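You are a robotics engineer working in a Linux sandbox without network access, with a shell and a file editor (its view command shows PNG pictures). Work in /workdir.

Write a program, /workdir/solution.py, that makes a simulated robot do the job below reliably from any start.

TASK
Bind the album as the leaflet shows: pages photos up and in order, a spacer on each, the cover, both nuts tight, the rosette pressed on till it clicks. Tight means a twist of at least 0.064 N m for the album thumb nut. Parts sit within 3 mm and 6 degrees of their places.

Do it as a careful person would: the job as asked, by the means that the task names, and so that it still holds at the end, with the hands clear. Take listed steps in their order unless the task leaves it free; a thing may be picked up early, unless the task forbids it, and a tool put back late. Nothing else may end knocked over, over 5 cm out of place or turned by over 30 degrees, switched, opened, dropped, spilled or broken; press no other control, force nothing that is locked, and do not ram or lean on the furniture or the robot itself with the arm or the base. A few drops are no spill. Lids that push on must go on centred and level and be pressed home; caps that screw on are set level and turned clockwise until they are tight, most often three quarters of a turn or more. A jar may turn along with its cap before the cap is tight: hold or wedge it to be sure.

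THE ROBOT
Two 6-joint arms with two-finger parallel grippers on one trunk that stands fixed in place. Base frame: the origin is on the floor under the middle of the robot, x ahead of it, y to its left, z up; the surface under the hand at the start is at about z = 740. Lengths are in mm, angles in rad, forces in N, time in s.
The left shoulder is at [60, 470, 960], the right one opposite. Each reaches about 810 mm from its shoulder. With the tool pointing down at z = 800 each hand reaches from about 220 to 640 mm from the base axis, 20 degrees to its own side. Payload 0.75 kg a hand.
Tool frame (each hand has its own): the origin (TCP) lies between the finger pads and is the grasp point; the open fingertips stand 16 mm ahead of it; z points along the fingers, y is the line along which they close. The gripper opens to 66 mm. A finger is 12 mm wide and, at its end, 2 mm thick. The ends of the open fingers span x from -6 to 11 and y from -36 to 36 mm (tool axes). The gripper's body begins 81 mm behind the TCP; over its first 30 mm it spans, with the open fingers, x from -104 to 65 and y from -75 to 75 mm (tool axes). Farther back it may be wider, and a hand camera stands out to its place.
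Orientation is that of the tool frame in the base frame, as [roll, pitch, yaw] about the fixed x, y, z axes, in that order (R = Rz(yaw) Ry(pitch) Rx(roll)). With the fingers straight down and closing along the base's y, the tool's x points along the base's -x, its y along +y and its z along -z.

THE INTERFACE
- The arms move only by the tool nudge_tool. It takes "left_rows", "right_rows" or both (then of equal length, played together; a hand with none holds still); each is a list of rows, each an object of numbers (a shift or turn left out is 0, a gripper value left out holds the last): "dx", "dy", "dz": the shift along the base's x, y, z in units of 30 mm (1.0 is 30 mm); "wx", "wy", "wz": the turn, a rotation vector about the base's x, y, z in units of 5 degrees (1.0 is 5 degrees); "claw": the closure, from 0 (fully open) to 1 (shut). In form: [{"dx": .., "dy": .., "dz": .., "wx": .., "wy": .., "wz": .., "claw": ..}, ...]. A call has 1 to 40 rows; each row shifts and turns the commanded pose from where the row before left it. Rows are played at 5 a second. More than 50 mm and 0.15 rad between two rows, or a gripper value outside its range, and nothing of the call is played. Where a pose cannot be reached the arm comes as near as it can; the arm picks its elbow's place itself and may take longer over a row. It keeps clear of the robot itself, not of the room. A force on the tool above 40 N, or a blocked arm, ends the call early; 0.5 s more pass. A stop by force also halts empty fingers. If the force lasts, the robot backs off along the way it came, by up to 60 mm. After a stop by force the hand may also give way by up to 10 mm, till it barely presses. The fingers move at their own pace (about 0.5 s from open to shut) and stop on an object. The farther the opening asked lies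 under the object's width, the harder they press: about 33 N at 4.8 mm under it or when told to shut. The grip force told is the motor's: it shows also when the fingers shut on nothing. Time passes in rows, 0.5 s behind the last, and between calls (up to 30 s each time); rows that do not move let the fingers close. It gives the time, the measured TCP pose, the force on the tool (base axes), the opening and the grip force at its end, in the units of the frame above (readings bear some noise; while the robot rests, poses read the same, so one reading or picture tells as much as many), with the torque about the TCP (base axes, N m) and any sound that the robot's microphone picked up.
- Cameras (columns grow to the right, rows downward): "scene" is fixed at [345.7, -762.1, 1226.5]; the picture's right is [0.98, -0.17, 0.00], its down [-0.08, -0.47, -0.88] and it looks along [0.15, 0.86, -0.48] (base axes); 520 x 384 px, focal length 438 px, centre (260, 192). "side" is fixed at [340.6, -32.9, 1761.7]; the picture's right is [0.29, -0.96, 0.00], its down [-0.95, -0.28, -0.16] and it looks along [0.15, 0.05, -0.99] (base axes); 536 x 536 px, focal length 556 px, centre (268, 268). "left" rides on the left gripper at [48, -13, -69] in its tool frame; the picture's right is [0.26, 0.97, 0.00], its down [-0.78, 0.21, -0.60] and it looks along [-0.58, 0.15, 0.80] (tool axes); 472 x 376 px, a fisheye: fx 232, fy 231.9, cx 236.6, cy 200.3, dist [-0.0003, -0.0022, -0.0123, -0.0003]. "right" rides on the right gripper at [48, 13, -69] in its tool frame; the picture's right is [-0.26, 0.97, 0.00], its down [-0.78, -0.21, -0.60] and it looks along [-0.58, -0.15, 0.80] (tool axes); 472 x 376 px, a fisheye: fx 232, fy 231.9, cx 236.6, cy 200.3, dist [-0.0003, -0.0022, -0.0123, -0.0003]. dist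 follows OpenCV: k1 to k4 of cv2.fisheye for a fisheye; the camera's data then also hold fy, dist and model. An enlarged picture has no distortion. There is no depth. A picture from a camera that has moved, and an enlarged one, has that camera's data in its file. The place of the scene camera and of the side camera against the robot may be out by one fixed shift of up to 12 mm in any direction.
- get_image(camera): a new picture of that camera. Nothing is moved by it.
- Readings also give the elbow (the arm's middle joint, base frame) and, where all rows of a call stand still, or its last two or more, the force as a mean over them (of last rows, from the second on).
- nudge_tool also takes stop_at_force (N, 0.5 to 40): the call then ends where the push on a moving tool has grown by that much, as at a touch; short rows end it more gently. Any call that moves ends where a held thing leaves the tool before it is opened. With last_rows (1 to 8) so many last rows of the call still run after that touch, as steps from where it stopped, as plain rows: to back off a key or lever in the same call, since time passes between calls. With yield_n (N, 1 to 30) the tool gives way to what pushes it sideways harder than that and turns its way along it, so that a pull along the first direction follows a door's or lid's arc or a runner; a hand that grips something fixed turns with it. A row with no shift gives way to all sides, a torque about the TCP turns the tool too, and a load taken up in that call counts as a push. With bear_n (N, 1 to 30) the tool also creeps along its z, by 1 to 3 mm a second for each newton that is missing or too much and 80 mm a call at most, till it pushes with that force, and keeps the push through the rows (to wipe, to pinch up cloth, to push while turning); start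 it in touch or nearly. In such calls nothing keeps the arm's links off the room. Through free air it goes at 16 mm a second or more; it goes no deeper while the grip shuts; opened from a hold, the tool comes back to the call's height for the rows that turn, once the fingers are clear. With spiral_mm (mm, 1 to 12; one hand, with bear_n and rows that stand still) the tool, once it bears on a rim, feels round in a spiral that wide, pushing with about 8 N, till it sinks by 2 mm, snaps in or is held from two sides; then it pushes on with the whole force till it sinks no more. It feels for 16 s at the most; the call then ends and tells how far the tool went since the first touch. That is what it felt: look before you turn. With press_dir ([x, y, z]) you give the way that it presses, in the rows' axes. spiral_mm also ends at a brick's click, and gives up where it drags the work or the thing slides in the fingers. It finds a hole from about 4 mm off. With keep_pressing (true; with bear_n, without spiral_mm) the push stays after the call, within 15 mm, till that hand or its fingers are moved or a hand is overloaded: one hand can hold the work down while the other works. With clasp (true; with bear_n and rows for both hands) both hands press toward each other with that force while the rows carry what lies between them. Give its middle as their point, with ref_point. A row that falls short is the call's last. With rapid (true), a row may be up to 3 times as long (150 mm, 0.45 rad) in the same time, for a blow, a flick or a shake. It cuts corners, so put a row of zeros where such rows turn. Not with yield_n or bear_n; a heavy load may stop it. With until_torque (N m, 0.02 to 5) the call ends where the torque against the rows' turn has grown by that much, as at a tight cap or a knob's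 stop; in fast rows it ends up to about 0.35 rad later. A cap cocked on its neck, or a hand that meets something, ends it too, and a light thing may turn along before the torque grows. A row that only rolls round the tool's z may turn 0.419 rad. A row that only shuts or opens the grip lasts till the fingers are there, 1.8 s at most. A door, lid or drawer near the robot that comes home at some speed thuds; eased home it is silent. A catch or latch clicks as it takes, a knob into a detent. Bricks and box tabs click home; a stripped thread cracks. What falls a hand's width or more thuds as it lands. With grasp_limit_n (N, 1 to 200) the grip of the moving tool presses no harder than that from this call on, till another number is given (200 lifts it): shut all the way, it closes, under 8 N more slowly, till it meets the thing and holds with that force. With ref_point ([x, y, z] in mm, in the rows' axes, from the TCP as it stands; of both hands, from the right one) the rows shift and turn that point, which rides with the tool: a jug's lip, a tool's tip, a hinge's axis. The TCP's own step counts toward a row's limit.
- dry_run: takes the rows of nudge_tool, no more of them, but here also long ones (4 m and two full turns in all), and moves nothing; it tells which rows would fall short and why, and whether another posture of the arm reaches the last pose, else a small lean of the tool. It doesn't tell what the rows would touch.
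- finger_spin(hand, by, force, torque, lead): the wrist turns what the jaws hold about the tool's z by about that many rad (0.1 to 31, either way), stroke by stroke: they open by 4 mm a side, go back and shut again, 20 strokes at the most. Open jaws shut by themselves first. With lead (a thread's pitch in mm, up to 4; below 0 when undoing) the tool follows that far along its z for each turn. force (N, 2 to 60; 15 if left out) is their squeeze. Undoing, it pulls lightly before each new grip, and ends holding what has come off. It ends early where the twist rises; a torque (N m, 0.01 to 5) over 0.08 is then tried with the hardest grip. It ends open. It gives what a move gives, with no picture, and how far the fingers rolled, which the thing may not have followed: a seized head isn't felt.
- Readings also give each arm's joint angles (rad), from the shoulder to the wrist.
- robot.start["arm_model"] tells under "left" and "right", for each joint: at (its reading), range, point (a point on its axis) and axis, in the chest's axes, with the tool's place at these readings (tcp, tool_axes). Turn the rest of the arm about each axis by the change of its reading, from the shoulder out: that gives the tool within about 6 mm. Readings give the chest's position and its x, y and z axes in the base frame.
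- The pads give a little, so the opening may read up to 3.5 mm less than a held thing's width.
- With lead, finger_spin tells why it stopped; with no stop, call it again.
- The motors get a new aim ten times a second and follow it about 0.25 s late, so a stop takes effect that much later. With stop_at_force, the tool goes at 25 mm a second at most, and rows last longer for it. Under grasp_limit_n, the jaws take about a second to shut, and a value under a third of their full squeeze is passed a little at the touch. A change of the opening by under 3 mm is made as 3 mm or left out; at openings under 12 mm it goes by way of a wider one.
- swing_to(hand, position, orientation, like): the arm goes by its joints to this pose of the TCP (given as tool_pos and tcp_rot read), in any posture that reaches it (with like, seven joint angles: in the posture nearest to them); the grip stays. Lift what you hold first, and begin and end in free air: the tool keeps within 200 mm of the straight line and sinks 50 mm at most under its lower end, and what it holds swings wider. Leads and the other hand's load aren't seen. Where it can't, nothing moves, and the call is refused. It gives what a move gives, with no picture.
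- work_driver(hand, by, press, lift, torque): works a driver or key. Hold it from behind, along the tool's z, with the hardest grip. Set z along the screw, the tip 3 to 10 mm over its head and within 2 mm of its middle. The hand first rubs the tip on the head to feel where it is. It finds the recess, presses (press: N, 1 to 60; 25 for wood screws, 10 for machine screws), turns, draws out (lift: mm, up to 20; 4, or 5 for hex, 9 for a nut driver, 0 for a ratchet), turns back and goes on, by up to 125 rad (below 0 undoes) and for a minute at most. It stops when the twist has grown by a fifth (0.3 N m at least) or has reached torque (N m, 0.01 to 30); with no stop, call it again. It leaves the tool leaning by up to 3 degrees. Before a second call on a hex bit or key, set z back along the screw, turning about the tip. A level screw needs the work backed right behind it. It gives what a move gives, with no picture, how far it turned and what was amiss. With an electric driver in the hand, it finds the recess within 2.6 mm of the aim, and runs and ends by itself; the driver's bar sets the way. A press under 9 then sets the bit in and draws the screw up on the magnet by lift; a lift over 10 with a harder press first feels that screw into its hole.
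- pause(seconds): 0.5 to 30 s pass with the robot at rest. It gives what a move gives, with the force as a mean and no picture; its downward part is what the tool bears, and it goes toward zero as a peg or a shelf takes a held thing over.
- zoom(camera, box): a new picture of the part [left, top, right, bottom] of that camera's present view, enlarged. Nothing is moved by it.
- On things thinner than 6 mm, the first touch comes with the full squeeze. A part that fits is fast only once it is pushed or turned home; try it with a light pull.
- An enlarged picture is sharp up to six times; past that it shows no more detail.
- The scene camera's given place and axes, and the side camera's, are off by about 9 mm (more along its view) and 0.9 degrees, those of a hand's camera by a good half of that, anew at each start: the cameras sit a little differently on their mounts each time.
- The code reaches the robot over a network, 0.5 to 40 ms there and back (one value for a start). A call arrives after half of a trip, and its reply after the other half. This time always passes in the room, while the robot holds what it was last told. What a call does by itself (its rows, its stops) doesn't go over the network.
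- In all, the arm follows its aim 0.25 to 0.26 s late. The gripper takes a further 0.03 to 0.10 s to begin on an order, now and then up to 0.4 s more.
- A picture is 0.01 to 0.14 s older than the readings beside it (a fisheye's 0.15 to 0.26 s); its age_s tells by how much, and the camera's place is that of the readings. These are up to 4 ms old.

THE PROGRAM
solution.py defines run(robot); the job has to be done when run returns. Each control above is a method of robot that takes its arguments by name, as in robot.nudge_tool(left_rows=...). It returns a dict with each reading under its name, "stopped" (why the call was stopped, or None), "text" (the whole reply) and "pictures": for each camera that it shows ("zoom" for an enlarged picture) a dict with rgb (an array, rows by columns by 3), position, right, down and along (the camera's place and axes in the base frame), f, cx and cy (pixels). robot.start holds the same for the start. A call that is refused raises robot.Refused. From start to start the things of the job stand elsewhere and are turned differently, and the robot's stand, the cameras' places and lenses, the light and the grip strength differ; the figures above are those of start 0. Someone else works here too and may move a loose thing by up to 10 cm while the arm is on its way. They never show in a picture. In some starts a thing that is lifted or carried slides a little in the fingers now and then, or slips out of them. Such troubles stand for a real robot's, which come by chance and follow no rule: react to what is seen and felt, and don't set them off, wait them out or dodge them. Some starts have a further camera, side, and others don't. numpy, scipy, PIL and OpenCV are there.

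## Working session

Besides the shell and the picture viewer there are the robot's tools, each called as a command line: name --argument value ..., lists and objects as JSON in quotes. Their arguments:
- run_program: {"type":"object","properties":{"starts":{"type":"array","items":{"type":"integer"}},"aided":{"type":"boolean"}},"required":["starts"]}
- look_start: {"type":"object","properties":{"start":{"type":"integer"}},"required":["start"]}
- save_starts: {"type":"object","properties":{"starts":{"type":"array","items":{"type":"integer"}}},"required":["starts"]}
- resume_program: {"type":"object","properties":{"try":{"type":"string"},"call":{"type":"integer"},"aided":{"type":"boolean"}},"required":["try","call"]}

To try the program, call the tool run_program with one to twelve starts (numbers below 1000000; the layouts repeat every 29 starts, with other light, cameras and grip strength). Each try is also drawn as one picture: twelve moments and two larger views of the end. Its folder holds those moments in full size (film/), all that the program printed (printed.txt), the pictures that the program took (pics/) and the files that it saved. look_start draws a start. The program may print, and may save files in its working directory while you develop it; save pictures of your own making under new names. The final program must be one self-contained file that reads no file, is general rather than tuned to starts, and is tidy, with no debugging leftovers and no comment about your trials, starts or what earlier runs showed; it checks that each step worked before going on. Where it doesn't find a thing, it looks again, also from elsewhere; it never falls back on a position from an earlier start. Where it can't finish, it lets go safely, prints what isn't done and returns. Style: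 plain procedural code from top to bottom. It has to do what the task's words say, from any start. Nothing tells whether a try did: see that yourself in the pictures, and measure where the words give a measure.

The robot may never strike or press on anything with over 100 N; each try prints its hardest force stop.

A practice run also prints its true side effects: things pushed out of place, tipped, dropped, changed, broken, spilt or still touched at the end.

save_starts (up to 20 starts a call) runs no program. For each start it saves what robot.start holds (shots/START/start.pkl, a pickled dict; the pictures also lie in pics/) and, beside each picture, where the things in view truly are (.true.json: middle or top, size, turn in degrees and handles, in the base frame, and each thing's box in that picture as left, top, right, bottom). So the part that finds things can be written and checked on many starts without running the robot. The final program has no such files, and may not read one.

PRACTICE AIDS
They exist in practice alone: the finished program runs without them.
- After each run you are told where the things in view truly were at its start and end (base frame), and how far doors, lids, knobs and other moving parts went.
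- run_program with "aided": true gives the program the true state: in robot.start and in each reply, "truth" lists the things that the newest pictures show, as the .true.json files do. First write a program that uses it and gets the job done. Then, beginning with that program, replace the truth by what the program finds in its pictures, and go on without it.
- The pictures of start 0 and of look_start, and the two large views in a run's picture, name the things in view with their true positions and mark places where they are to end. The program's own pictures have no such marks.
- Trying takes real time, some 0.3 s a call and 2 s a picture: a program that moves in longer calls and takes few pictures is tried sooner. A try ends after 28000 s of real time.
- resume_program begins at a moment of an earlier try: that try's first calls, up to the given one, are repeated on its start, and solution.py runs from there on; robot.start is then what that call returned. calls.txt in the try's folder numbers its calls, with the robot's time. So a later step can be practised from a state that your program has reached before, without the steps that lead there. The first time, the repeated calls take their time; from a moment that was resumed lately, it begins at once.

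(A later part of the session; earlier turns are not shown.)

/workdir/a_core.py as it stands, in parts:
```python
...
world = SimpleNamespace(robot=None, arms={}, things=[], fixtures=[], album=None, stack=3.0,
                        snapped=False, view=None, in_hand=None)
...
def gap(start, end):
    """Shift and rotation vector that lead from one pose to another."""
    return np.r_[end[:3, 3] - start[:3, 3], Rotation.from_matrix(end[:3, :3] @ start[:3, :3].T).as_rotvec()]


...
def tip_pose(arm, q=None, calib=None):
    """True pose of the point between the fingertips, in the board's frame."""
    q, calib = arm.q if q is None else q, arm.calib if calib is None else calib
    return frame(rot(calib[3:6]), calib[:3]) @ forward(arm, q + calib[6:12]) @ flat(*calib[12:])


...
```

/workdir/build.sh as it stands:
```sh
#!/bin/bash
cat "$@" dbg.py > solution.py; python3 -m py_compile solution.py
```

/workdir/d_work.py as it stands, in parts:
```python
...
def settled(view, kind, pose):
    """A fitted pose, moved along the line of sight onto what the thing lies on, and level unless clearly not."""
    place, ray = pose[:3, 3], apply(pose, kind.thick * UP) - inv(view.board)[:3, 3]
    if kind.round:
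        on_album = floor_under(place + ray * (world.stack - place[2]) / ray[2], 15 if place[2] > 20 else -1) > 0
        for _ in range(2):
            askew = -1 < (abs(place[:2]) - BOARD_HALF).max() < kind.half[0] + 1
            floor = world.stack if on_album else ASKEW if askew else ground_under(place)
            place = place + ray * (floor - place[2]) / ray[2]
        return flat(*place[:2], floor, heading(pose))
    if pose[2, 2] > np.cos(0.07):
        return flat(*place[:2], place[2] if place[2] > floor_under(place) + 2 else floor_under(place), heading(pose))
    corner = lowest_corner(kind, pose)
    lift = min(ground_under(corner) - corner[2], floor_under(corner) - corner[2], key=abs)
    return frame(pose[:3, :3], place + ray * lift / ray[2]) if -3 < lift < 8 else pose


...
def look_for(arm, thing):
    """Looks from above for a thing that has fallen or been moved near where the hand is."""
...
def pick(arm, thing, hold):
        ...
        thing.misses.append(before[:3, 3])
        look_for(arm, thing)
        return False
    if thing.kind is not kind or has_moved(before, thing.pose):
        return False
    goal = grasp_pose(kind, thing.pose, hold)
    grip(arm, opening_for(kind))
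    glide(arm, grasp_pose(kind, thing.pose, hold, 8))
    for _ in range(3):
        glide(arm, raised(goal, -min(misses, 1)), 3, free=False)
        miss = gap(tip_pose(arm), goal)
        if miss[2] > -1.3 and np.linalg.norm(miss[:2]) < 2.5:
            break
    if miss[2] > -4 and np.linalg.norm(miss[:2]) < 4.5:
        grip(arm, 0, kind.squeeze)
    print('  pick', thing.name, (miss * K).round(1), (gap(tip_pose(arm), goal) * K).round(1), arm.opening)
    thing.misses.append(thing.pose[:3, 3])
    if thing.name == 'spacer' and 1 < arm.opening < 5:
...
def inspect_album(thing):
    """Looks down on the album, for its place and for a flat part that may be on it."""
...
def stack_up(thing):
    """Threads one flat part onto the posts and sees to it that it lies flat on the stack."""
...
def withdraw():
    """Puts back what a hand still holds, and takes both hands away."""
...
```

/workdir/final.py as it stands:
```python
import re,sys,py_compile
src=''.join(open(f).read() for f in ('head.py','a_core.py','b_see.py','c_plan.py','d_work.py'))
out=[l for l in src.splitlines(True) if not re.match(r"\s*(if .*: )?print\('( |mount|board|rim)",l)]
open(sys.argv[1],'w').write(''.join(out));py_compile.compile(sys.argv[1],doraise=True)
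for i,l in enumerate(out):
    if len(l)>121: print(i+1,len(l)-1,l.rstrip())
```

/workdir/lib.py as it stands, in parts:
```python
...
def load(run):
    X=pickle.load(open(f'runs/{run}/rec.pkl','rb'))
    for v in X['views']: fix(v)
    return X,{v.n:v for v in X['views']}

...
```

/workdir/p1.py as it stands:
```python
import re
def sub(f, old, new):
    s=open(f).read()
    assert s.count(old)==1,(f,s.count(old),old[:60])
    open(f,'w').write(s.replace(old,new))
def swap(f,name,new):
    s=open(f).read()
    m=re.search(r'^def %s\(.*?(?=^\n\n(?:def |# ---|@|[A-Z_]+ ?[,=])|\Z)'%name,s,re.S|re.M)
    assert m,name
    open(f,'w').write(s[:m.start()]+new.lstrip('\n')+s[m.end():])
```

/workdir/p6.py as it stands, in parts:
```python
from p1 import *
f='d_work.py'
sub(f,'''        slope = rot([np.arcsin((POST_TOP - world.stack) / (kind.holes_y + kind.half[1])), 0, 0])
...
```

```bash
cd /workdir && python3 - <<'E'
from p1 import *
sub('d_work.py','''    for _ in range(2):
        if np.linalg.norm(gap(goal, tip_pose(arm) @ arm.held)[:2]) > 1.6:''','''    for _ in range(3):
        if np.linalg.norm(gap(goal, tip_pose(arm) @ arm.held)[:2]) > 1.6:''')
E
sed -n 374,384p runs/041_start28/calls.txt; cat > e10.py <<'E'


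RESUME = ('041_start28', 379, 'trial', 353)
def trial():
    thing, arm = world.things[11], world.arms['left']
    world.in_hand = thing
    world.arms['right'].parked = True; arm.parked = False
    look_for(arm, thing)
    inspect_album(thing)
    stack_up(thing)
    withdraw()
E
./build.sh a_core.py b_see.py c_plan.py d_work.py e10.py
```

```text
374 851.4 s nudge_tool
375 852.5 s nudge_tool
376 856.1 s nudge_tool
377 857.2 s nudge_tool
378 858.3 s pause
379 861.2 s nudge_tool
380 862.3 s nudge_tool
381 865.3 s nudge_tool
382 866.1 s swing_to
383 868.6 s nudge_tool
384 869.4 s swing_to
```

resume_program --try "041_start28" --call 379 --aided true

```text
start 28: the program ran to its end; ended at 998 s after 58 calls; force stops 0; side effects: none; picture: runs/043_start28/film.png
truly, at the start (base frame, mm): red album page middle [635.0, 345.0, 755.0], turned -90.0 degrees; spacer strip middle [480.0, -50.0, 754.0], turned -90.0 degrees; cream album page middle [480.0, 255.0, 755.0], turned -90.0 degrees; spacer strip middle [480.0, -98.0, 754.0], turned -90.0 degrees; green album page middle [480.0, 435.0, 755.0], turned -90.0 degrees; spacer strip middle [480.0, -146.0, 754.0], turned -90.0 degrees; pink album page middle [635.0, 255.0, 755.0], turned -90.0 degrees; spacer strip middle [480.0, -194.0, 754.0], turned -90.0 degrees; blue album page middle [480.0, 345.0, 755.0], turned -90.0 degrees; spacer strip middle [480.0, -242.0, 754.0], turned -90.0 degrees; album front cover middle [635.0, -55.0, 757.0], turned -90.0 degrees; album thumb nut middle [480.0, -335.0, 746.0], turned 62.0 degrees; album thumb nut middle [588.0, -299.0, 746.0], turned 107.0 degrees; red rosette middle [627.0, -229.0, 752.0], turned -98.0 degrees; album back cover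 middle [505.0, 100.0, 765.0], turned -90.0 degrees; brown project board middle [560.0, 100.0, 746.0], turned -90.0 degrees
truly, at the end (base frame, mm): red album page middle [505.0, 100.0, 751.0], turned -89.0 degrees; spacer strip middle [505.0, 120.0, 752.0], turned -89.0 degrees; cream album page middle [505.0, 101.0, 756.0], turned -90.0 degrees; spacer strip middle [505.0, 121.0, 757.0], turned -90.0 degrees; green album page middle [504.0, 101.0, 761.0], turned -90.0 degrees; spacer strip middle [504.0, 121.0, 762.0], turned -90.0 degrees; pink album page middle [505.0, 101.0, 766.0], turned -90.0 degrees; blue album page middle [504.0, 100.0, 771.0], turned -90.0 degrees; spacer strip middle [504.0, 120.0, 772.0], turned -90.0 degrees; album front cover middle [504.0, 100.0, 778.0], turned -90.0 degrees; album thumb nut middle [480.0, -335.0, 746.0], turned 62.0 degrees; album thumb nut middle [588.0, -299.0, 746.0], turned 107.0 degrees; red rosette middle [627.0, -229.0, 752.0], turned -98.0 degrees; album back cover middle [505.0, 100.0, 765.0], turned -90.0 degrees; grey basket middle [560.0, -500.0, 780.0], turned 180.0 degrees; brown project board middle [560.0, 100.0, 746.0], turned -90.0 degrees
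ated 1.0 [10.   2.3] [ -1.3  -1.2   5.1 225.5  12.2   1.4]
  RUB [  3.9  -6.    8.3  -9.7 -17.7  -4.6]
  posts 0.39 0.03 [[40.0, 18.4], [-41.6, 17.6]]
  seated 1.0 [9.8 2.4] [ -1.4  -1.2   5.  227.    8.9   4.1]
  plan front cover 0.0 left [31, 0, 0, 5.5] 0.0 None hind 0.0
  sight front cover 1.0 1.0 [  0.1  -0.   -1.5   8.2 -14.5  -2.7]
  pick front cover [  1.1   0.6  -0.4 -14.8 -15.8 -12.2] [  0.8   0.5  -0.6 -13.7 -14.1 -14.5] 57.0
  hold 0.97 [  0.    0.2   0.1 -13.3 -17.3  -9.2] 57.0
  above [-0.5  1.8  4.8  4.9  3.6  3.5]
  hold 0.96 [ 0.1  0.  -0.  -1.4  3.4 -1. ] 57.0
  in [-0.2 -0.8 -6.1  0.8 -0.1 -4.6]
  hold 0.97 [ 0.2 -0.2  0.2  2.5  2.6 -0.2] 57.0
  hold 0.97 [-0.4  0.2 -0.1 -2.8 -7.6  2. ] 57.0
  down [27.   0.9] [-0.5  0.2 26.9 -2.7 -4.3  8. ]
  release [-0.5  0.2 -1.1 -2.7 -4.3  8. ]
  posts 0.92 0.24 [[39.6, 20.0], [-40.4, 19.8]]
  seated 0.98 [2.  0.4] [-0.   0.2  0.7  4.8 28.   4.8]
CHECKPOINT stack_up front cover call 433 real 1567
calls 437 real 455 03:15 03:22 
.........................................................................................................................................................................................................................................................................................................................................................................................................................................................................................................................................................................................................................................................................................................................................................................................................................................................................................................................................................................................................................................................................................................................................................................................................................................................................................................................................................................................................................................................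...................................................................................................
```

```bash
cd /workdir && for f in a_core b_see c_plan d_work; do cp $f.py ${f}_v44.py; done; python3 final.py solution.py && python3 lint.py solution.py && cp solution.py final_v44.py && md5sum solution.py && grep -c . solution.py
```

```text
unused top []
unused attrs set()
129ca3670a72ddd08095eaffd501b4a8  solution.py
1555
```

run_program --starts '[201,202,203,204,205,206,207]'

```text
start 201: the program ran to its end; ended at 2081 s after 792 calls; force stops 0; side effects: none; picture: runs/044_start201/film.png
truly, at the start (base frame, mm): red album page middle [635.0, 295.0, 755.0], turned -90.0 degrees; spacer strip middle [480.0, -100.0, 754.0], turned -90.0 degrees; cream album page middle [480.0, 205.0, 755.0], turned -90.0 degrees; spacer strip middle [480.0, -148.0, 754.0], turned -90.0 degrees; green album page middle [480.0, 385.0, 755.0], turned -90.0 degrees; spacer strip middle [480.0, -196.0, 754.0], turned -90.0 degrees; pink album page middle [635.0, 205.0, 755.0], turned -90.0 degrees; spacer strip middle [480.0, -244.0, 754.0], turned -90.0 degrees; blue album page middle [480.0, 295.0, 755.0], turned -90.0 degrees; spacer strip middle [480.0, -292.0, 754.0], turned -90.0 degrees; album front cover middle [635.0, -105.0, 757.0], turned -90.0 degrees; album thumb nut middle [435.0, -372.0, 746.0], turned -177.0 degrees; album thumb nut middle [392.0, -288.0, 748.0], turned 143.0 degrees; red rosette middle [633.0, -298.0, 752.0], turned -24.0 degrees; album back cover middle [505.0, 50.0, 765.0], turned -90.0 degrees; brown project board middle [560.0, 50.0, 746.0], turned -90.0 degrees
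truly, at the end (base frame, mm): red album page middle [510.0, 45.0, 751.0], turned -90.0 degrees; spacer strip middle [510.0, 65.0, 752.0], turned -90.0 degrees; cream album page middle [510.0, 45.0, 756.0], turned -90.0 degrees; spacer strip middle [510.0, 65.0, 757.0], turned -90.0 degrees; green album page middle [510.0, 45.0, 761.0], turned -90.0 degrees; spacer strip middle [510.0, 65.0, 762.0], turned -90.0 degrees; pink album page middle [509.0, 45.0, 766.0], turned -90.0 degrees; spacer strip middle [510.0, 65.0, 767.0], turned -90.0 degrees; blue album page middle [510.0, 45.0, 771.0], turned -90.0 degrees; spacer strip middle [510.0, 65.0, 772.0], turned -90.0 degrees; album front cover middle [509.0, 44.0, 778.0], turned -91.0 degrees; album thumb nut middle [470.0, 65.0, 783.0], turned -131.0 degrees; album thumb nut middle [550.0, 64.0, 783.0], turned 152.0 degrees; red rosette middle [509.0, 35.0, 783.0], turned 13.0 degrees; album back cover middle [510.0, 45.0, 765.0], turned -90.0 degrees; grey basket middle [560.0, -550.0, 780.0], turned 180.0 degrees
The album is bound.

start 202: the program ran to its end; ended at 1994 s after 770 calls; force stops 0; side effects: none; picture: runs/044_start202/film.png
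truly, at the start (base frame, mm): red album page middle [635.0, 345.0, 755.0], turned -90.0 degrees; spacer strip middle [480.0, -50.0, 754.0], turned -90.0 degrees; cream album page middle [480.0, 255.0, 755.0], turned -90.0 degrees; spacer strip middle [480.0, -98.0, 754.0], turned -90.0 degrees; green album page middle [480.0, 435.0, 755.0], turned -90.0 degrees; spacer strip middle [480.0, -146.0, 754.0], turned -90.0 degrees; pink album page middle [635.0, 255.0, 755.0], turned -90.0 degrees; spacer strip middle [480.0, -194.0, 754.0], turned -90.0 degrees; blue album page middle [480.0, 345.0, 755.0], turned -90.0 degrees; spacer strip middle [480.0, -242.0, 754.0], turned -90.0 degrees; album front cover middle [635.0, -55.0, 757.0], turned -90.0 degrees; album thumb nut middle [480.0, -335.0, 746.0], turned 62.0 degrees; album thumb nut middle [588.0, -299.0, 746.0], turned 107.0 degrees; red rosette middle [627.0, -229.0, 752.0], turned -98.0 degrees; album back cover middle [505.0, 100.0, 765.0], turned -90.0 degrees; brown project board middle [560.0, 100.0, 746.0], turned -90.0 degrees
truly, at the end (base frame, mm): red album page middle [510.0, 94.0, 751.0], turned -90.0 degrees; spacer strip middle [510.0, 114.0, 752.0], turned -90.0 degrees; cream album page middle [510.0, 94.0, 756.0], turned -90.0 degrees; spacer strip middle [510.0, 114.0, 757.0], turned -90.0 degrees; green album page middle [510.0, 94.0, 761.0], turned -90.0 degrees; spacer strip middle [510.0, 114.0, 762.0], turned -90.0 degrees; pink album page middle [510.0, 94.0, 766.0], turned -90.0 degrees; spacer strip middle [510.0, 114.0, 767.0], turned -90.0 degrees; blue album page middle [509.0, 94.0, 771.0], turned -90.0 degrees; spacer strip middle [510.0, 114.0, 772.0], turned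 -91.0 degrees; album front cover middle [509.0, 94.0, 778.0], turned -90.0 degrees; album thumb nut middle [470.0, 114.0, 783.0], turned 120.0 degrees; album thumb nut middle [550.0, 114.0, 783.0], turned 180.0 degrees; red rosette middle [509.0, 85.0, 783.0], turned -53.0 degrees; album back cover middle [510.0, 94.0, 765.0], turned -90.0 degrees; grey basket middle [560.0, -500.0, 780.0], turned 180.0 degrees
The album is bound.

start 203: the program ran to its end; ended at 1985 s after 764 calls; force stops 0; side effects: none; picture: runs/044_start203/film.png
truly, at the start (base frame, mm): red album page middle [635.0, 295.0, 755.0], turned -90.0 degrees; spacer strip middle [480.0, -100.0, 754.0], turned -90.0 degrees; cream album page middle [480.0, 205.0, 755.0], turned -90.0 degrees; spacer strip middle [480.0, -148.0, 754.0], turned -90.0 degrees; green album page middle [480.0, 385.0, 755.0], turned -90.0 degrees; spacer strip middle [480.0, -196.0, 754.0], turned -90.0 degrees; pink album page middle [635.0, 205.0, 755.0], turned -90.0 degrees; spacer strip middle [480.0, -244.0, 754.0], turned -90.0 degrees; blue album page middle [480.0, 295.0, 755.0], turned -90.0 degrees; spacer strip middle [480.0, -292.0, 754.0], turned -90.0 degrees; album front cover middle [635.0, -105.0, 757.0], turned -90.0 degrees; album thumb nut middle [374.0, -260.0, 746.0], turned 38.0 degrees; album thumb nut middle [501.0, -356.0, 746.0], turned 167.0 degrees; red rosette middle [633.0, -242.0, 752.0], turned 150.0 degrees; album back cover middle [505.0, 50.0, 765.0], turned -90.0 degrees; brown project board middle [560.0, 50.0, 746.0], turned -90.0 degrees
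truly, at the end (base frame, mm): red album page middle [509.0, 46.0, 751.0], turned -91.0 degrees; spacer strip middle [510.0, 66.0, 752.0], turned -91.0 degrees; cream album page middle [509.0, 46.0, 756.0], turned -91.0 degrees; spacer strip middle [509.0, 66.0, 757.0], turned -91.0 degrees; green album page middle [509.0, 46.0, 761.0], turned -90.0 degrees; spacer strip middle [509.0, 66.0, 762.0], turned -90.0 degrees; pink album page middle [509.0, 46.0, 766.0], turned -90.0 degrees; spacer strip middle [509.0, 66.0, 767.0], turned -90.0 degrees; blue album page middle [509.0, 46.0, 771.0], turned -90.0 degrees; spacer strip middle [510.0, 66.0, 772.0], turned -91.0 degrees; album front cover middle [509.0, 45.0, 778.0], turned -90.0 degrees; album thumb nut middle [470.0, 66.0, 783.0], turned -13.0 degrees; album thumb nut middle [550.0, 65.0, 783.0], turned -150.0 degrees; red rosette middle [509.0, 36.0, 783.0], turned -173.0 degrees; album back cover middle [509.0, 46.0, 765.0], turned -90.0 degrees; grey basket middle [560.0, -550.0, 780.0], turned 180.0 degrees
The album is bound.

start 204: the program ran to its end; ended at 1896 s after 735 calls; force stops 0; side effects: none; picture: runs/044_start204/film.png
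truly, at the start (base frame, mm): red album page middle [635.0, 295.0, 755.0], turned -90.0 degrees; spacer strip middle [480.0, -100.0, 754.0], turned -90.0 degrees; cream album page middle [480.0, 205.0, 755.0], turned -90.0 degrees; spacer strip middle [480.0, -148.0, 754.0], turned -90.0 degrees; green album page middle [480.0, 385.0, 755.0], turned -90.0 degrees; spacer strip middle [480.0, -196.0, 754.0], turned -90.0 degrees; pink album page middle [635.0, 205.0, 755.0], turned -90.0 degrees; spacer strip middle [480.0, -244.0, 754.0], turned -90.0 degrees; blue album page middle [480.0, 295.0, 755.0], turned -90.0 degrees; spacer strip middle [480.0, -292.0, 754.0], turned -90.0 degrees; album front cover middle [635.0, -105.0, 757.0], turned -90.0 degrees; album thumb nut middle [445.0, -41.0, 752.0], turned -41.0 degrees; album thumb nut middle [428.0, -348.0, 746.0], turned -21.0 degrees; red rosette middle [690.0, -222.0, 752.0], turned -56.0 degrees; album back cover middle [505.0, 50.0, 765.0], turned -90.0 degrees; brown project board middle [560.0, 50.0, 746.0], turned -90.0 degrees
truly, at the end (base frame, mm): red album page middle [506.0, 49.0, 751.0], turned -91.0 degrees; spacer strip middle [507.0, 69.0, 752.0], turned -91.0 degrees; cream album page middle [506.0, 49.0, 756.0], turned -91.0 degrees; spacer strip middle [507.0, 69.0, 757.0], turned -91.0 degrees; green album page middle [506.0, 49.0, 761.0], turned -91.0 degrees; spacer strip middle [507.0, 69.0, 762.0], turned -91.0 degrees; pink album page middle [506.0, 49.0, 766.0], turned -91.0 degrees; spacer strip middle [507.0, 69.0, 767.0], turned -91.0 degrees; blue album page middle [506.0, 49.0, 771.0], turned -91.0 degrees; spacer strip middle [507.0, 69.0, 772.0], turned -91.0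 degrees; album front cover middle [507.0, 48.0, 778.0], turned -90.0 degrees; album thumb nut middle [547.0, 68.0, 783.0], turned -14.0 degrees; album thumb nut middle [467.0, 69.0, 783.0], turned 94.0 degrees; red rosette middle [507.0, 39.0, 783.0], turned -49.0 degrees; album back cover middle [507.0, 48.0, 765.0], turned -90.0 degrees; brown project board middle [562.0, 48.0, 746.0], turned -90.0 degrees
The album is bound.

start 205: the program ran to its end; ended at 1840 s after 699 calls; force stops 0; side effects: none; picture: runs/044_start205/film.png
truly, at the start (base frame, mm): red album page middle [635.0, 245.0, 755.0], turned -90.0 degrees; spacer strip middle [480.0, -150.0, 754.0], turned -90.0 degrees; cream album page middle [480.0, 155.0, 755.0], turned -90.0 degrees; spacer strip middle [480.0, -198.0, 754.0], turned -90.0 degrees; green album page middle [480.0, 335.0, 755.0], turned -90.0 degrees; spacer strip middle [480.0, -246.0, 754.0], turned -90.0 degrees; pink album page middle [635.0, 155.0, 755.0], turned -90.0 degrees; spacer strip middle [480.0, -294.0, 754.0], turned -90.0 degrees; blue album page middle [480.0, 245.0, 755.0], turned -90.0 degrees; spacer strip middle [480.0, -342.0, 754.0], turned -90.0 degrees; album front cover middle [635.0, -155.0, 757.0], turned -90.0 degrees; album thumb nut middle [468.0, -64.0, 752.0], turned 36.0 degrees; album thumb nut middle [604.0, -360.0, 752.0], turned 34.0 degrees; red rosette middle [687.0, -302.0, 752.0], turned 116.0 degrees; album back cover middle [505.0, 0.0, 765.0], turned -90.0 degrees; brown project board middle [560.0, 0.0, 746.0], turned -90.0 degrees
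truly, at the end (base frame, mm): red album page middle [509.0, -4.0, 751.0], turned -91.0 degrees; spacer strip middle [509.0, 16.0, 752.0], turned -91.0 degrees; cream album page middle [509.0, -4.0, 756.0], turned -91.0 degrees; spacer strip middle [509.0, 16.0, 757.0], turned -91.0 degrees; green album page middle [509.0, -4.0, 761.0], turned -91.0 degrees; spacer strip middle [509.0, 16.0, 762.0], turned -91.0 degrees; pink album page middle [509.0, -4.0, 766.0], turned -91.0 degrees; spacer strip middle [509.0, 16.0, 767.0], turned -91.0 degrees; blue album page middle [509.0, -4.0, 771.0], turned -91.0 degrees; spacer strip middle [509.0, 16.0, 772.0], turned -91.0 degrees; album front cover middle [509.0, -4.0, 778.0], turned -91.0 degrees; album thumb nut middle [550.0, 16.0, 783.0], turned 58.0 degrees; album thumb nut middle [470.0, 16.0, 783.0], turned 86.0 degrees; red rosette middle [509.0, -13.0, 783.0], turned 114.0 degrees; album back cover middle [509.0, -4.0, 765.0], turned -90.0 degrees; brown project board middle [564.0, -4.0, 746.0], turned -90.0 degrees
The album is bound.

start 206: the program ran to its end; ended at 1967 s after 754 calls; force stops 0; side effects: none; picture: runs/044_start206/film.png
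truly, at the start (base frame, mm): red album page middle [635.0, 245.0, 755.0], turned -90.0 degrees; spacer strip middle [480.0, -150.0, 754.0], turned -90.0 degrees; cream album page middle [480.0, 155.0, 755.0], turned -90.0 degrees; spacer strip middle [480.0, -198.0, 754.0], turned -90.0 degrees; green album page middle [480.0, 335.0, 755.0], turned -90.0 degrees; spacer strip middle [480.0, -246.0, 754.0], turned -90.0 degrees; pink album page middle [635.0, 155.0, 755.0], turned -90.0 degrees; spacer strip middle [480.0, -294.0, 754.0], turned -90.0 degrees; blue album page middle [480.0, 245.0, 755.0], turned -90.0 degrees; spacer strip middle [480.0, -342.0, 754.0], turned -90.0 degrees; album front cover middle [635.0, -155.0, 757.0], turned -90.0 degrees; album thumb nut middle [598.0, -347.0, 752.0], turned 124.0 degrees; album thumb nut middle [332.0, -427.0, 746.0], turned -164.0 degrees; red rosette middle [698.0, -246.0, 752.0], turned 28.0 degrees; album back cover middle [505.0, 0.0, 765.0], turned -90.0 degrees; brown project board middle [560.0, 0.0, 746.0], turned -90.0 degrees
truly, at the end (base frame, mm): red album page middle [507.0, 1.0, 751.0], turned -90.0 degrees; spacer strip middle [507.0, 21.0, 752.0], turned -90.0 degrees; cream album page middle [507.0, 1.0, 756.0], turned -90.0 degrees; spacer strip middle [507.0, 21.0, 757.0], turned -90.0 degrees; green album page middle [507.0, 1.0, 761.0], turned -90.0 degrees; spacer strip middle [507.0, 21.0, 762.0], turned -90.0 degrees; pink album page middle [507.0, 1.0, 766.0], turned -90.0 degrees; spacer strip middle [507.0, 21.0, 767.0], turned -90.0 degrees; blue album page middle [507.0, 1.0, 771.0], turned -90.0 degrees; spacer strip middle [507.0, 21.0, 772.0], turned -90.0 degrees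; album front cover middle [507.0, 1.0, 778.0], turned -90.0 degrees; album thumb nut middle [547.0, 20.0, 783.0], turned 177.0 degrees; album thumb nut middle [467.0, 21.0, 783.0], turned -59.0 degrees; red rosette middle [507.0, -8.0, 783.0], turned 17.0 degrees; album back cover middle [507.0, 0.0, 765.0], turned -90.0 degrees; brown project board middle [563.0, 1.0, 746.0], turned -90.0 degrees
The album is bound.

start 207: the program ran to its end; ended at 1970 s after 768 calls; force stops 0; side effects: none; picture: runs/044_start207/film.png
truly, at the start (base frame, mm): red album page middle [635.0, 295.0, 755.0], turned -90.0 degrees; spacer strip middle [480.0, -100.0, 754.0], turned -90.0 degrees; cream album page middle [480.0, 205.0, 755.0], turned -90.0 degrees; spacer strip middle [480.0, -148.0, 754.0], turned -90.0 degrees; green album page middle [480.0, 385.0, 755.0], turned -90.0 degrees; spacer strip middle [480.0, -196.0, 754.0], turned -90.0 degrees; pink album page middle [635.0, 205.0, 755.0], turned -90.0 degrees; spacer strip middle [480.0, -244.0, 754.0], turned -90.0 degrees; blue album page middle [480.0, 295.0, 755.0], turned -90.0 degrees; spacer strip middle [480.0, -292.0, 754.0], turned -90.0 degrees; album front cover middle [635.0, -105.0, 757.0], turned -90.0 degrees; album thumb nut middle [568.0, -326.0, 752.0], turned -89.0 degrees; album thumb nut middle [505.0, -347.0, 746.0], turned -57.0 degrees; red rosette middle [677.0, -301.0, 752.0], turned 66.0 degrees; album back cover middle [505.0, 50.0, 765.0], turned -90.0 degrees; brown project board middle [560.0, 50.0, 746.0], turned -90.0 degrees
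truly, at the end (base frame, mm): red album page middle [508.0, 45.0, 751.0], turned -90.0 degrees; spacer strip middle [508.0, 65.0, 752.0], turned -90.0 degrees; cream album page middle [508.0, 45.0, 756.0], turned -90.0 degrees; spacer strip middle [509.0, 65.0, 757.0], turned -90.0 degrees; green album page middle [508.0, 45.0, 761.0], turned -90.0 degrees; spacer strip middle [509.0, 65.0, 762.0], turned -90.0 degrees; pink album page middle [509.0, 45.0, 766.0], turned -90.0 degrees; spacer strip middle [509.0, 65.0, 767.0], turned -90.0 degrees; blue album page middle [509.0, 45.0, 771.0], turned -90.0 degrees; spacer strip middle [509.0, 65.0, 772.0], turned -90.0 degrees; album front cover middle [509.0, 44.0, 778.0], turned -90.0 degrees; album thumb nut middle [469.0, 65.0, 783.0], turned -65.0 degrees; album thumb nut middle [549.0, 65.0, 783.0], turned 27.0 degrees; red rosette middle [509.0, 35.0, 783.0], turned 103.0 degrees; album back cover middle [509.0, 45.0, 765.0], turned -90.0 degrees; brown project board middle [564.0, 45.0, 746.0], turned -90.0 degrees
The album is bound.
```

View /workdir/runs/044_start206/film.png

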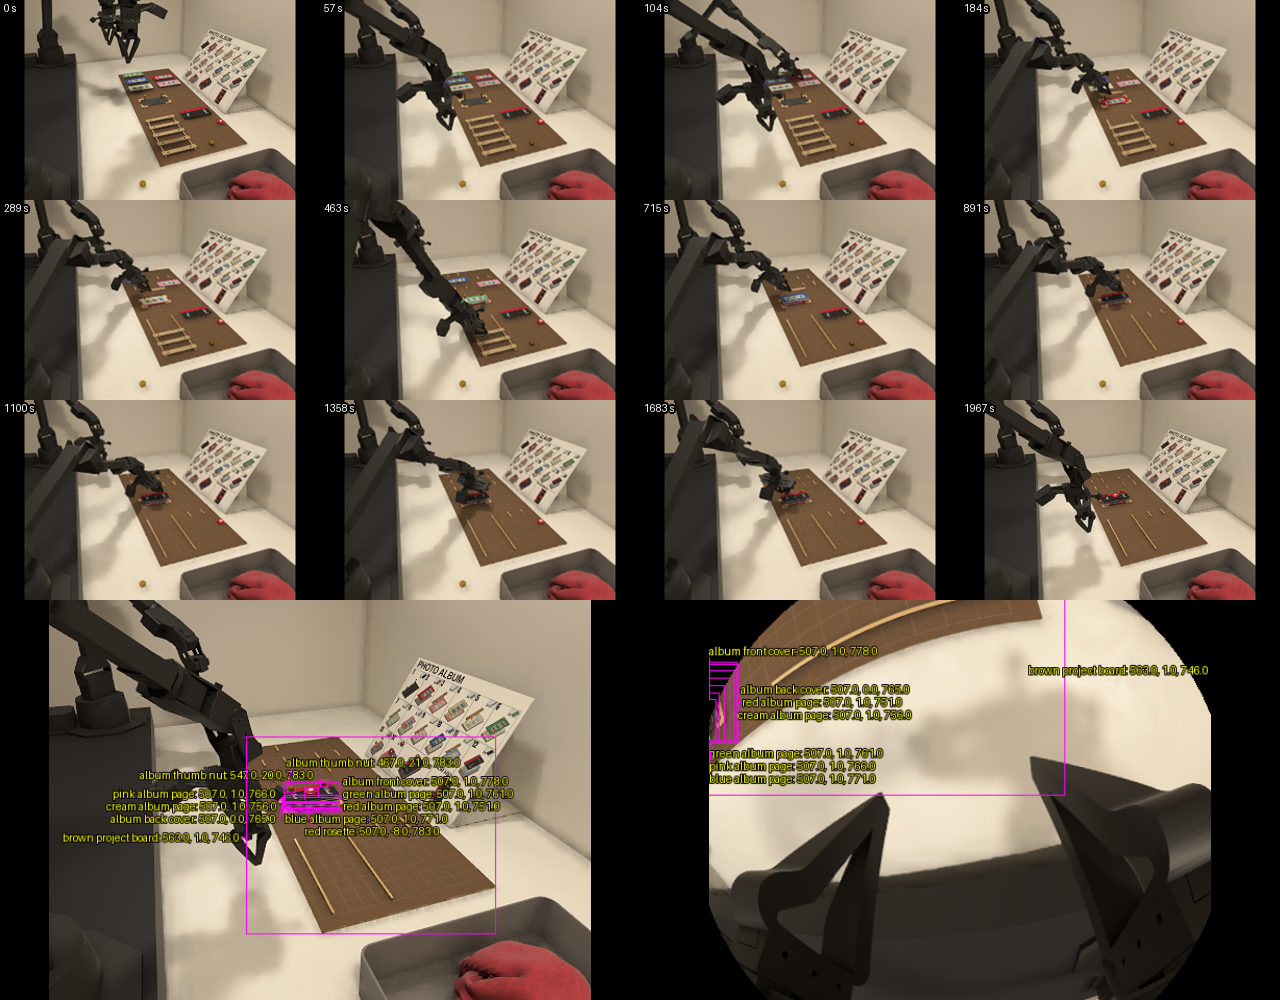

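```bash
cd /workdir && ls runs/044_start201/pics | sed -n '1,14p' | tr '\n' ' '; cat runs/044_start201/pics/020_*.json | head -c 600; cat > t108.py <<'E'
import sys,glob,json,numpy as np
for run in sys.argv[1:]:
    out=[]
    for f in sorted(glob.glob(f'runs/{run}/pics/*.json')):
        if f.split('/')[-1].startswith('000') or 'zoom' in f: continue
        d=json.load(open(f)); out.append((f.split('/')[-1][:-5],round(d['position'][2]-746)))
    print(run,len(out),' '.join(f'{n[:3]}{n[4]}:{z}' for n,z in out if z>172))
E
echo; python3 t108.py $(ls runs | grep ^044) 041_start25 041_start22
```

```text
000_left.json 000_left.png 000_right.json 000_right.png 000_scene.json 000_scene.png 000_side.json 000_side.png 003_zoom.json 003_zoom.png 007_right.json 007_right.png 018_zoom.json 018_zoom.png 
044_start201 138 007r:279 022l:280 031l:254 035l:258 042r:264 046r:258 397l:187 458r:190
044_start202 134 007r:278 022l:279 031l:254 035l:254 042r:261
044_start203 135 007r:278 022l:280 031l:257 035l:259 042r:258 046r:256 633l:189
044_start204 129 007r:278 022l:280 031l:252 035l:255 042r:252 046r:251 050r:253
044_start205 126 007r:278 022l:279 031l:256 035l:258 042r:260 046r:255
044_start206 130 007r:277 022l:280 031l:254 035l:254 042r:257 046r:253 050r:255 054r:254
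044_start207 138 007r:279 022l:279 031l:251 035l:256 042r:255 046r:256
041_start25 136 007r:279 022l:279 031l:255 035l:259 042r:261 046r:255 050r:255 054r:258 058r:256 065l:255 071r:253 810r:191
041_start22 148 007r:279 022l:278 031l:259 035l:265 042r:253 046r:252 050r:252 054r:253 353l:189 372r:184 454r:188 689l:189 863r:186cat: 'runs/044_start201/pics/020_*.json': No such file or directory
```

run_program --starts '[208,209,210,211,212,213,214]'

```text
start 208: the program ran to its end; ended at 2107 s after 868 calls; force stops 0; side effects: none; picture: runs/045_start208/film.png
truly, at the start (base frame, mm): red album page middle [685.0, 245.0, 755.0], turned -90.0 degrees; spacer strip middle [530.0, -150.0, 754.0], turned -90.0 degrees; cream album page middle [530.0, 155.0, 755.0], turned -90.0 degrees; spacer strip middle [530.0, -198.0, 754.0], turned -90.0 degrees; green album page middle [530.0, 335.0, 755.0], turned -90.0 degrees; spacer strip middle [530.0, -246.0, 754.0], turned -90.0 degrees; pink album page middle [685.0, 155.0, 755.0], turned -90.0 degrees; spacer strip middle [530.0, -294.0, 754.0], turned -90.0 degrees; blue album page middle [530.0, 245.0, 755.0], turned -90.0 degrees; spacer strip middle [530.0, -342.0, 754.0], turned -90.0 degrees; album front cover middle [685.0, -155.0, 757.0], turned -90.0 degrees; album thumb nut middle [499.0, -111.0, 752.0], turned -113.0 degrees; album thumb nut middle [388.0, -344.0, 746.0], turned -33.0 degrees; red rosette middle [659.0, -328.0, 752.0], turned -145.0 degrees; album back cover middle [555.0, 0.0, 765.0], turned -90.0 degrees; brown project board middle [610.0, 0.0, 746.0], turned -90.0 degrees
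truly, at the end (base frame, mm): red album page middle [557.0, -3.0, 751.0], turned -90.0 degrees; spacer strip middle [557.0, 17.0, 752.0], turned -90.0 degrees; cream album page middle [557.0, -3.0, 756.0], turned -90.0 degrees; spacer strip middle [557.0, 17.0, 757.0], turned -90.0 degrees; green album page middle [557.0, -3.0, 761.0], turned -90.0 degrees; spacer strip middle [557.0, 17.0, 762.0], turned -90.0 degrees; pink album page middle [557.0, -3.0, 766.0], turned -90.0 degrees; spacer strip middle [557.0, 17.0, 767.0], turned -90.0 degrees; blue album page middle [557.0, -3.0, 771.0], turned -90.0 degrees; spacer strip middle [557.0, 17.0, 772.0], turned -90.0 degrees; album front cover middle [556.0, -3.0, 778.0], turned -90.0 degrees; album thumb nut middle [517.0, 18.0, 783.0], turned -55.0 degrees; album thumb nut middle [597.0, 17.0, 783.0], turned 6.0 degrees; red rosette middle [556.0, -12.0, 783.0], turned -109.0 degrees; album back cover middle [557.0, -3.0, 765.0], turned -90.0 degrees; brown project board middle [612.0, -3.0, 746.0], turned -90.0 degrees
The album is bound.

start 209: the program ran to its end; ended at 1958 s after 735 calls; force stops 0; side effects: none; picture: runs/045_start209/film.png
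truly, at the start (base frame, mm): red album page middle [635.0, 295.0, 755.0], turned -90.0 degrees; spacer strip middle [480.0, -100.0, 754.0], turned -90.0 degrees; cream album page middle [480.0, 205.0, 755.0], turned -90.0 degrees; spacer strip middle [480.0, -148.0, 754.0], turned -90.0 degrees; green album page middle [480.0, 385.0, 755.0], turned -90.0 degrees; spacer strip middle [480.0, -196.0, 754.0], turned -90.0 degrees; pink album page middle [635.0, 205.0, 755.0], turned -90.0 degrees; spacer strip middle [480.0, -244.0, 754.0], turned -90.0 degrees; blue album page middle [480.0, 295.0, 755.0], turned -90.0 degrees; spacer strip middle [480.0, -292.0, 754.0], turned -90.0 degrees; album front cover middle [635.0, -105.0, 757.0], turned -90.0 degrees; album thumb nut middle [571.0, -181.0, 752.0], turned -81.0 degrees; album thumb nut middle [554.0, -358.0, 746.0], turned -99.0 degrees; red rosette middle [729.0, -190.0, 750.0], turned -102.0 degrees; album back cover middle [505.0, 50.0, 765.0], turned -90.0 degrees; brown project board middle [560.0, 50.0, 746.0], turned -90.0 degrees
truly, at the end (base frame, mm): red album page middle [510.0, 44.0, 751.0], turned -90.0 degrees; spacer strip middle [509.0, 64.0, 752.0], turned -90.0 degrees; cream album page middle [510.0, 44.0, 756.0], turned -90.0 degrees; spacer strip middle [510.0, 64.0, 757.0], turned -90.0 degrees; green album page middle [510.0, 44.0, 761.0], turned -90.0 degrees; spacer strip middle [510.0, 64.0, 762.0], turned -90.0 degrees; pink album page middle [510.0, 44.0, 766.0], turned -90.0 degrees; spacer strip middle [510.0, 64.0, 767.0], turned -90.0 degrees; blue album page middle [510.0, 45.0, 771.0], turned -90.0 degrees; spacer strip middle [510.0, 64.0, 772.0], turned -91.0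 degrees; album front cover middle [510.0, 44.0, 778.0], turned -90.0 degrees; album thumb nut middle [550.0, 64.0, 783.0], turned -65.0 degrees; album thumb nut middle [470.0, 64.0, 783.0], turned -72.0 degrees; red rosette middle [744.0, -192.0, 746.0], turned -101.0 degrees; album back cover middle [510.0, 44.0, 765.0], turned -90.0 degrees; grey basket middle [560.0, -550.0, 780.0], turned 180.0 degrees
Stopped: the rosette is out of reach
Not done: rosette

start 210: the program ran to its end; ended at 1953 s after 782 calls; force stops 0; side effects: none; picture: runs/045_start210/film.png
truly, at the start (base frame, mm): red album page middle [635.0, 295.0, 755.0], turned -90.0 degrees; spacer strip middle [480.0, -100.0, 754.0], turned -90.0 degrees; cream album page middle [480.0, 205.0, 755.0], turned -90.0 degrees; spacer strip middle [480.0, -148.0, 754.0], turned -90.0 degrees; green album page middle [480.0, 385.0, 755.0], turned -90.0 degrees; spacer strip middle [480.0, -196.0, 754.0], turned -90.0 degrees; pink album page middle [635.0, 205.0, 755.0], turned -90.0 degrees; spacer strip middle [480.0, -244.0, 754.0], turned -90.0 degrees; blue album page middle [480.0, 295.0, 755.0], turned -90.0 degrees; spacer strip middle [480.0, -292.0, 754.0], turned -90.0 degrees; album front cover middle [635.0, -105.0, 757.0], turned -90.0 degrees; album thumb nut middle [543.0, -349.0, 746.0], turned -158.0 degrees; album thumb nut middle [389.0, 59.0, 746.0], turned -69.0 degrees; red rosette middle [677.0, -235.0, 752.0], turned -46.0 degrees; album back cover middle [505.0, 50.0, 765.0], turned -90.0 degrees; brown project board middle [560.0, 50.0, 746.0], turned -90.0 degrees
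truly, at the end (base frame, mm): red album page middle [509.0, 48.0, 751.0], turned -91.0 degrees; spacer strip middle [510.0, 68.0, 752.0], turned -91.0 degrees; cream album page middle [509.0, 48.0, 756.0], turned -91.0 degrees; spacer strip middle [510.0, 68.0, 757.0], turned -91.0 degrees; green album page middle [509.0, 48.0, 761.0], turned -91.0 degrees; spacer strip middle [510.0, 68.0, 762.0], turned -91.0 degrees; pink album page middle [509.0, 48.0, 766.0], turned -91.0 degrees; spacer strip middle [510.0, 68.0, 767.0], turned -91.0 degrees; blue album page middle [509.0, 48.0, 771.0], turned -91.0 degrees; spacer strip middle [510.0, 68.0, 772.0], turned -91.0 degrees; album front cover middle [509.0, 48.0, 778.0], turned -90.0 degrees; album thumb nut middle [470.0, 68.0, 783.0], turned -28.0 degrees; album thumb nut middle [550.0, 67.0, 783.0], turned -56.0 degrees; red rosette middle [509.0, 39.0, 783.0], turned -7.0 degrees; album back cover middle [510.0, 48.0, 765.0], turned -90.0 degrees; grey basket middle [560.0, -550.0, 780.0], turned 180.0 degrees
The album is bound.

start 211: the program ran to its end; ended at 1920 s after 744 calls; force stops 0; side effects: none; picture: runs/045_start211/film.png
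truly, at the start (base frame, mm): red album page middle [635.0, 345.0, 755.0], turned -90.0 degrees; spacer strip middle [480.0, -50.0, 754.0], turned -90.0 degrees; cream album page middle [480.0, 255.0, 755.0], turned -90.0 degrees; spacer strip middle [480.0, -98.0, 754.0], turned -90.0 degrees; green album page middle [480.0, 435.0, 755.0], turned -90.0 degrees; spacer strip middle [480.0, -146.0, 754.0], turned -90.0 degrees; pink album page middle [635.0, 255.0, 755.0], turned -90.0 degrees; spacer strip middle [480.0, -194.0, 754.0], turned -90.0 degrees; blue album page middle [480.0, 345.0, 755.0], turned -90.0 degrees; spacer strip middle [480.0, -242.0, 754.0], turned -90.0 degrees; album front cover middle [635.0, -55.0, 757.0], turned -90.0 degrees; album thumb nut middle [368.0, 44.0, 746.0], turned 112.0 degrees; album thumb nut middle [586.0, -332.0, 746.0], turned -149.0 degrees; red rosette middle [711.0, -163.0, 752.0], turned 45.0 degrees; album back cover middle [505.0, 100.0, 765.0], turned -90.0 degrees; brown project board middle [560.0, 100.0, 746.0], turned -90.0 degrees
truly, at the end (base frame, mm): red album page middle [511.0, 93.0, 751.0], turned -90.0 degrees; spacer strip middle [510.0, 113.0, 752.0], turned -90.0 degrees; cream album page middle [511.0, 93.0, 756.0], turned -90.0 degrees; spacer strip middle [511.0, 113.0, 757.0], turned -90.0 degrees; green album page middle [511.0, 93.0, 761.0], turned -90.0 degrees; spacer strip middle [511.0, 113.0, 762.0], turned -90.0 degrees; pink album page middle [511.0, 93.0, 766.0], turned -90.0 degrees; spacer strip middle [511.0, 113.0, 767.0], turned -90.0 degrees; blue album page middle [511.0, 93.0, 771.0], turned -90.0 degrees; spacer strip middle [510.0, 113.0, 772.0], turned -90.0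 degrees; album front cover middle [510.0, 93.0, 778.0], turned -90.0 degrees; album thumb nut middle [551.0, 113.0, 783.0], turned 121.0 degrees; album thumb nut middle [471.0, 114.0, 783.0], turned -82.0 degrees; red rosette middle [510.0, 84.0, 783.0], turned 74.0 degrees; album back cover middle [511.0, 93.0, 765.0], turned -90.0 degrees; brown project board middle [566.0, 93.0, 746.0], turned -90.0 degrees
The album is bound.

start 212: the program ran to its end; ended at 1933 s after 736 calls; force stops 0; side effects: none; picture: runs/045_start212/film.png
truly, at the start (base frame, mm): red album page middle [635.0, 295.0, 755.0], turned -90.0 degrees; spacer strip middle [480.0, -100.0, 754.0], turned -90.0 degrees; cream album page middle [480.0, 205.0, 755.0], turned -90.0 degrees; spacer strip middle [480.0, -148.0, 754.0], turned -90.0 degrees; green album page middle [480.0, 385.0, 755.0], turned -90.0 degrees; spacer strip middle [480.0, -196.0, 754.0], turned -90.0 degrees; pink album page middle [635.0, 205.0, 755.0], turned -90.0 degrees; spacer strip middle [480.0, -244.0, 754.0], turned -90.0 degrees; blue album page middle [480.0, 295.0, 755.0], turned -90.0 degrees; spacer strip middle [480.0, -292.0, 754.0], turned -90.0 degrees; album front cover middle [635.0, -105.0, 757.0], turned -90.0 degrees; album thumb nut middle [581.0, -293.0, 752.0], turned -75.0 degrees; album thumb nut middle [434.0, -36.0, 752.0], turned -159.0 degrees; red rosette middle [679.0, -253.0, 752.0], turned -21.0 degrees; album back cover middle [505.0, 50.0, 765.0], turned -90.0 degrees; brown project board middle [560.0, 50.0, 746.0], turned -90.0 degrees
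truly, at the end (base frame, mm): red album page middle [508.0, 47.0, 751.0], turned -90.0 degrees; spacer strip middle [508.0, 67.0, 752.0], turned -90.0 degrees; cream album page middle [507.0, 47.0, 756.0], turned -90.0 degrees; spacer strip middle [508.0, 67.0, 757.0], turned -90.0 degrees; green album page middle [507.0, 47.0, 761.0], turned -90.0 degrees; spacer strip middle [508.0, 67.0, 762.0], turned -90.0 degrees; pink album page middle [508.0, 47.0, 766.0], turned -90.0 degrees; spacer strip middle [508.0, 67.0, 767.0], turned -90.0 degrees; blue album page middle [508.0, 47.0, 771.0], turned -91.0 degrees; spacer strip middle [508.0, 67.0, 772.0], turned -91.0 degrees; album front cover middle [507.0, 46.0, 778.0], turned -91.0 degrees; album thumb nut middle [548.0, 66.0, 783.0], turned -35.0 degrees; album thumb nut middle [468.0, 67.0, 783.0], turned -138.0 degrees; red rosette middle [507.0, 37.0, 783.0], turned 16.0 degrees; album back cover middle [508.0, 47.0, 765.0], turned -90.0 degrees; brown project board middle [562.0, 47.0, 746.0], turned -90.0 degrees
The album is bound.

start 213: the program ran to its end; ended at 1995 s after 788 calls; force stops 0; side effects: none; picture: runs/045_start213/film.png
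truly, at the start (base frame, mm): red album page middle [635.0, 295.0, 755.0], turned -90.0 degrees; spacer strip middle [480.0, -100.0, 754.0], turned -90.0 degrees; cream album page middle [480.0, 205.0, 755.0], turned -90.0 degrees; spacer strip middle [480.0, -148.0, 754.0], turned -90.0 degrees; green album page middle [480.0, 385.0, 755.0], turned -90.0 degrees; spacer strip middle [480.0, -196.0, 754.0], turned -90.0 degrees; pink album page middle [635.0, 205.0, 755.0], turned -90.0 degrees; spacer strip middle [480.0, -244.0, 754.0], turned -90.0 degrees; blue album page middle [480.0, 295.0, 755.0], turned -90.0 degrees; spacer strip middle [480.0, -292.0, 754.0], turned -90.0 degrees; album front cover middle [635.0, -105.0, 757.0], turned -90.0 degrees; album thumb nut middle [602.0, -349.0, 746.0], turned 156.0 degrees; album thumb nut middle [578.0, -197.0, 752.0], turned -117.0 degrees; red rosette middle [680.0, -238.0, 752.0], turned -132.0 degrees; album back cover middle [505.0, 50.0, 765.0], turned -90.0 degrees; brown project board middle [560.0, 50.0, 746.0], turned -90.0 degrees
truly, at the end (base frame, mm): red album page middle [507.0, 47.0, 751.0], turned -91.0 degrees; spacer strip middle [507.0, 67.0, 752.0], turned -91.0 degrees; cream album page middle [507.0, 47.0, 756.0], turned -91.0 degrees; spacer strip middle [508.0, 67.0, 757.0], turned -91.0 degrees; green album page middle [507.0, 47.0, 761.0], turned -91.0 degrees; spacer strip middle [508.0, 67.0, 762.0], turned -91.0 degrees; pink album page middle [507.0, 47.0, 766.0], turned -91.0 degrees; spacer strip middle [508.0, 67.0, 767.0], turned -91.0 degrees; blue album page middle [508.0, 47.0, 771.0], turned -91.0 degrees; spacer strip middle [508.0, 67.0, 772.0], turned -91.0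 degrees; album front cover middle [507.0, 47.0, 778.0], turned -90.0 degrees; album thumb nut middle [548.0, 67.0, 783.0], turned -128.0 degrees; album thumb nut middle [468.0, 67.0, 783.0], turned -67.0 degrees; red rosette middle [507.0, 38.0, 783.0], turned -106.0 degrees; album back cover middle [508.0, 47.0, 765.0], turned -90.0 degrees; grey basket middle [560.0, -550.0, 780.0], turned -180.0 degrees
The album is bound.

start 214: the program ran to its end; ended at 1899 s after 736 calls; force stops 0; side effects: none; picture: runs/045_start214/film.png
truly, at the start (base frame, mm): red album page middle [635.0, 345.0, 755.0], turned -90.0 degrees; spacer strip middle [480.0, -50.0, 754.0], turned -90.0 degrees; cream album page middle [480.0, 255.0, 755.0], turned -90.0 degrees; spacer strip middle [480.0, -98.0, 754.0], turned -90.0 degrees; green album page middle [480.0, 435.0, 755.0], turned -90.0 degrees; spacer strip middle [480.0, -146.0, 754.0], turned -90.0 degrees; pink album page middle [635.0, 255.0, 755.0], turned -90.0 degrees; spacer strip middle [480.0, -194.0, 754.0], turned -90.0 degrees; blue album page middle [480.0, 345.0, 755.0], turned -90.0 degrees; spacer strip middle [480.0, -242.0, 754.0], turned -90.0 degrees; album front cover middle [635.0, -55.0, 757.0], turned -90.0 degrees; album thumb nut middle [502.0, -15.0, 752.0], turned 169.0 degrees; album thumb nut middle [438.0, -297.0, 746.0], turned -133.0 degrees; red rosette middle [716.0, -170.0, 752.0], turned -31.0 degrees; album back cover middle [505.0, 100.0, 765.0], turned -90.0 degrees; brown project board middle [560.0, 100.0, 746.0], turned -90.0 degrees
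truly, at the end (base frame, mm): red album page middle [510.0, 95.0, 751.0], turned -90.0 degrees; spacer strip middle [510.0, 115.0, 752.0], turned -90.0 degrees; cream album page middle [510.0, 95.0, 756.0], turned -90.0 degrees; spacer strip middle [510.0, 115.0, 757.0], turned -90.0 degrees; green album page middle [510.0, 95.0, 761.0], turned -90.0 degrees; spacer strip middle [510.0, 115.0, 762.0], turned -90.0 degrees; pink album page middle [510.0, 95.0, 766.0], turned -90.0 degrees; spacer strip middle [510.0, 115.0, 767.0], turned -90.0 degrees; blue album page middle [510.0, 95.0, 771.0], turned -90.0 degrees; spacer strip middle [510.0, 115.0, 772.0], turned -90.0 degrees; album front cover middle [510.0, 95.0, 778.0], turned -91.0 degrees; album thumb nut middle [470.0, 115.0, 783.0], turned -145.0 degrees; album thumb nut middle [550.0, 114.0, 783.0], turned -35.0 degrees; red rosette middle [510.0, 86.0, 783.0], turned -2.0 degrees; album back cover middle [510.0, 94.0, 765.0], turned -90.0 degrees; grey basket middle [560.0, -500.0, 780.0], turned 180.0 degrees
The album is bound.
```

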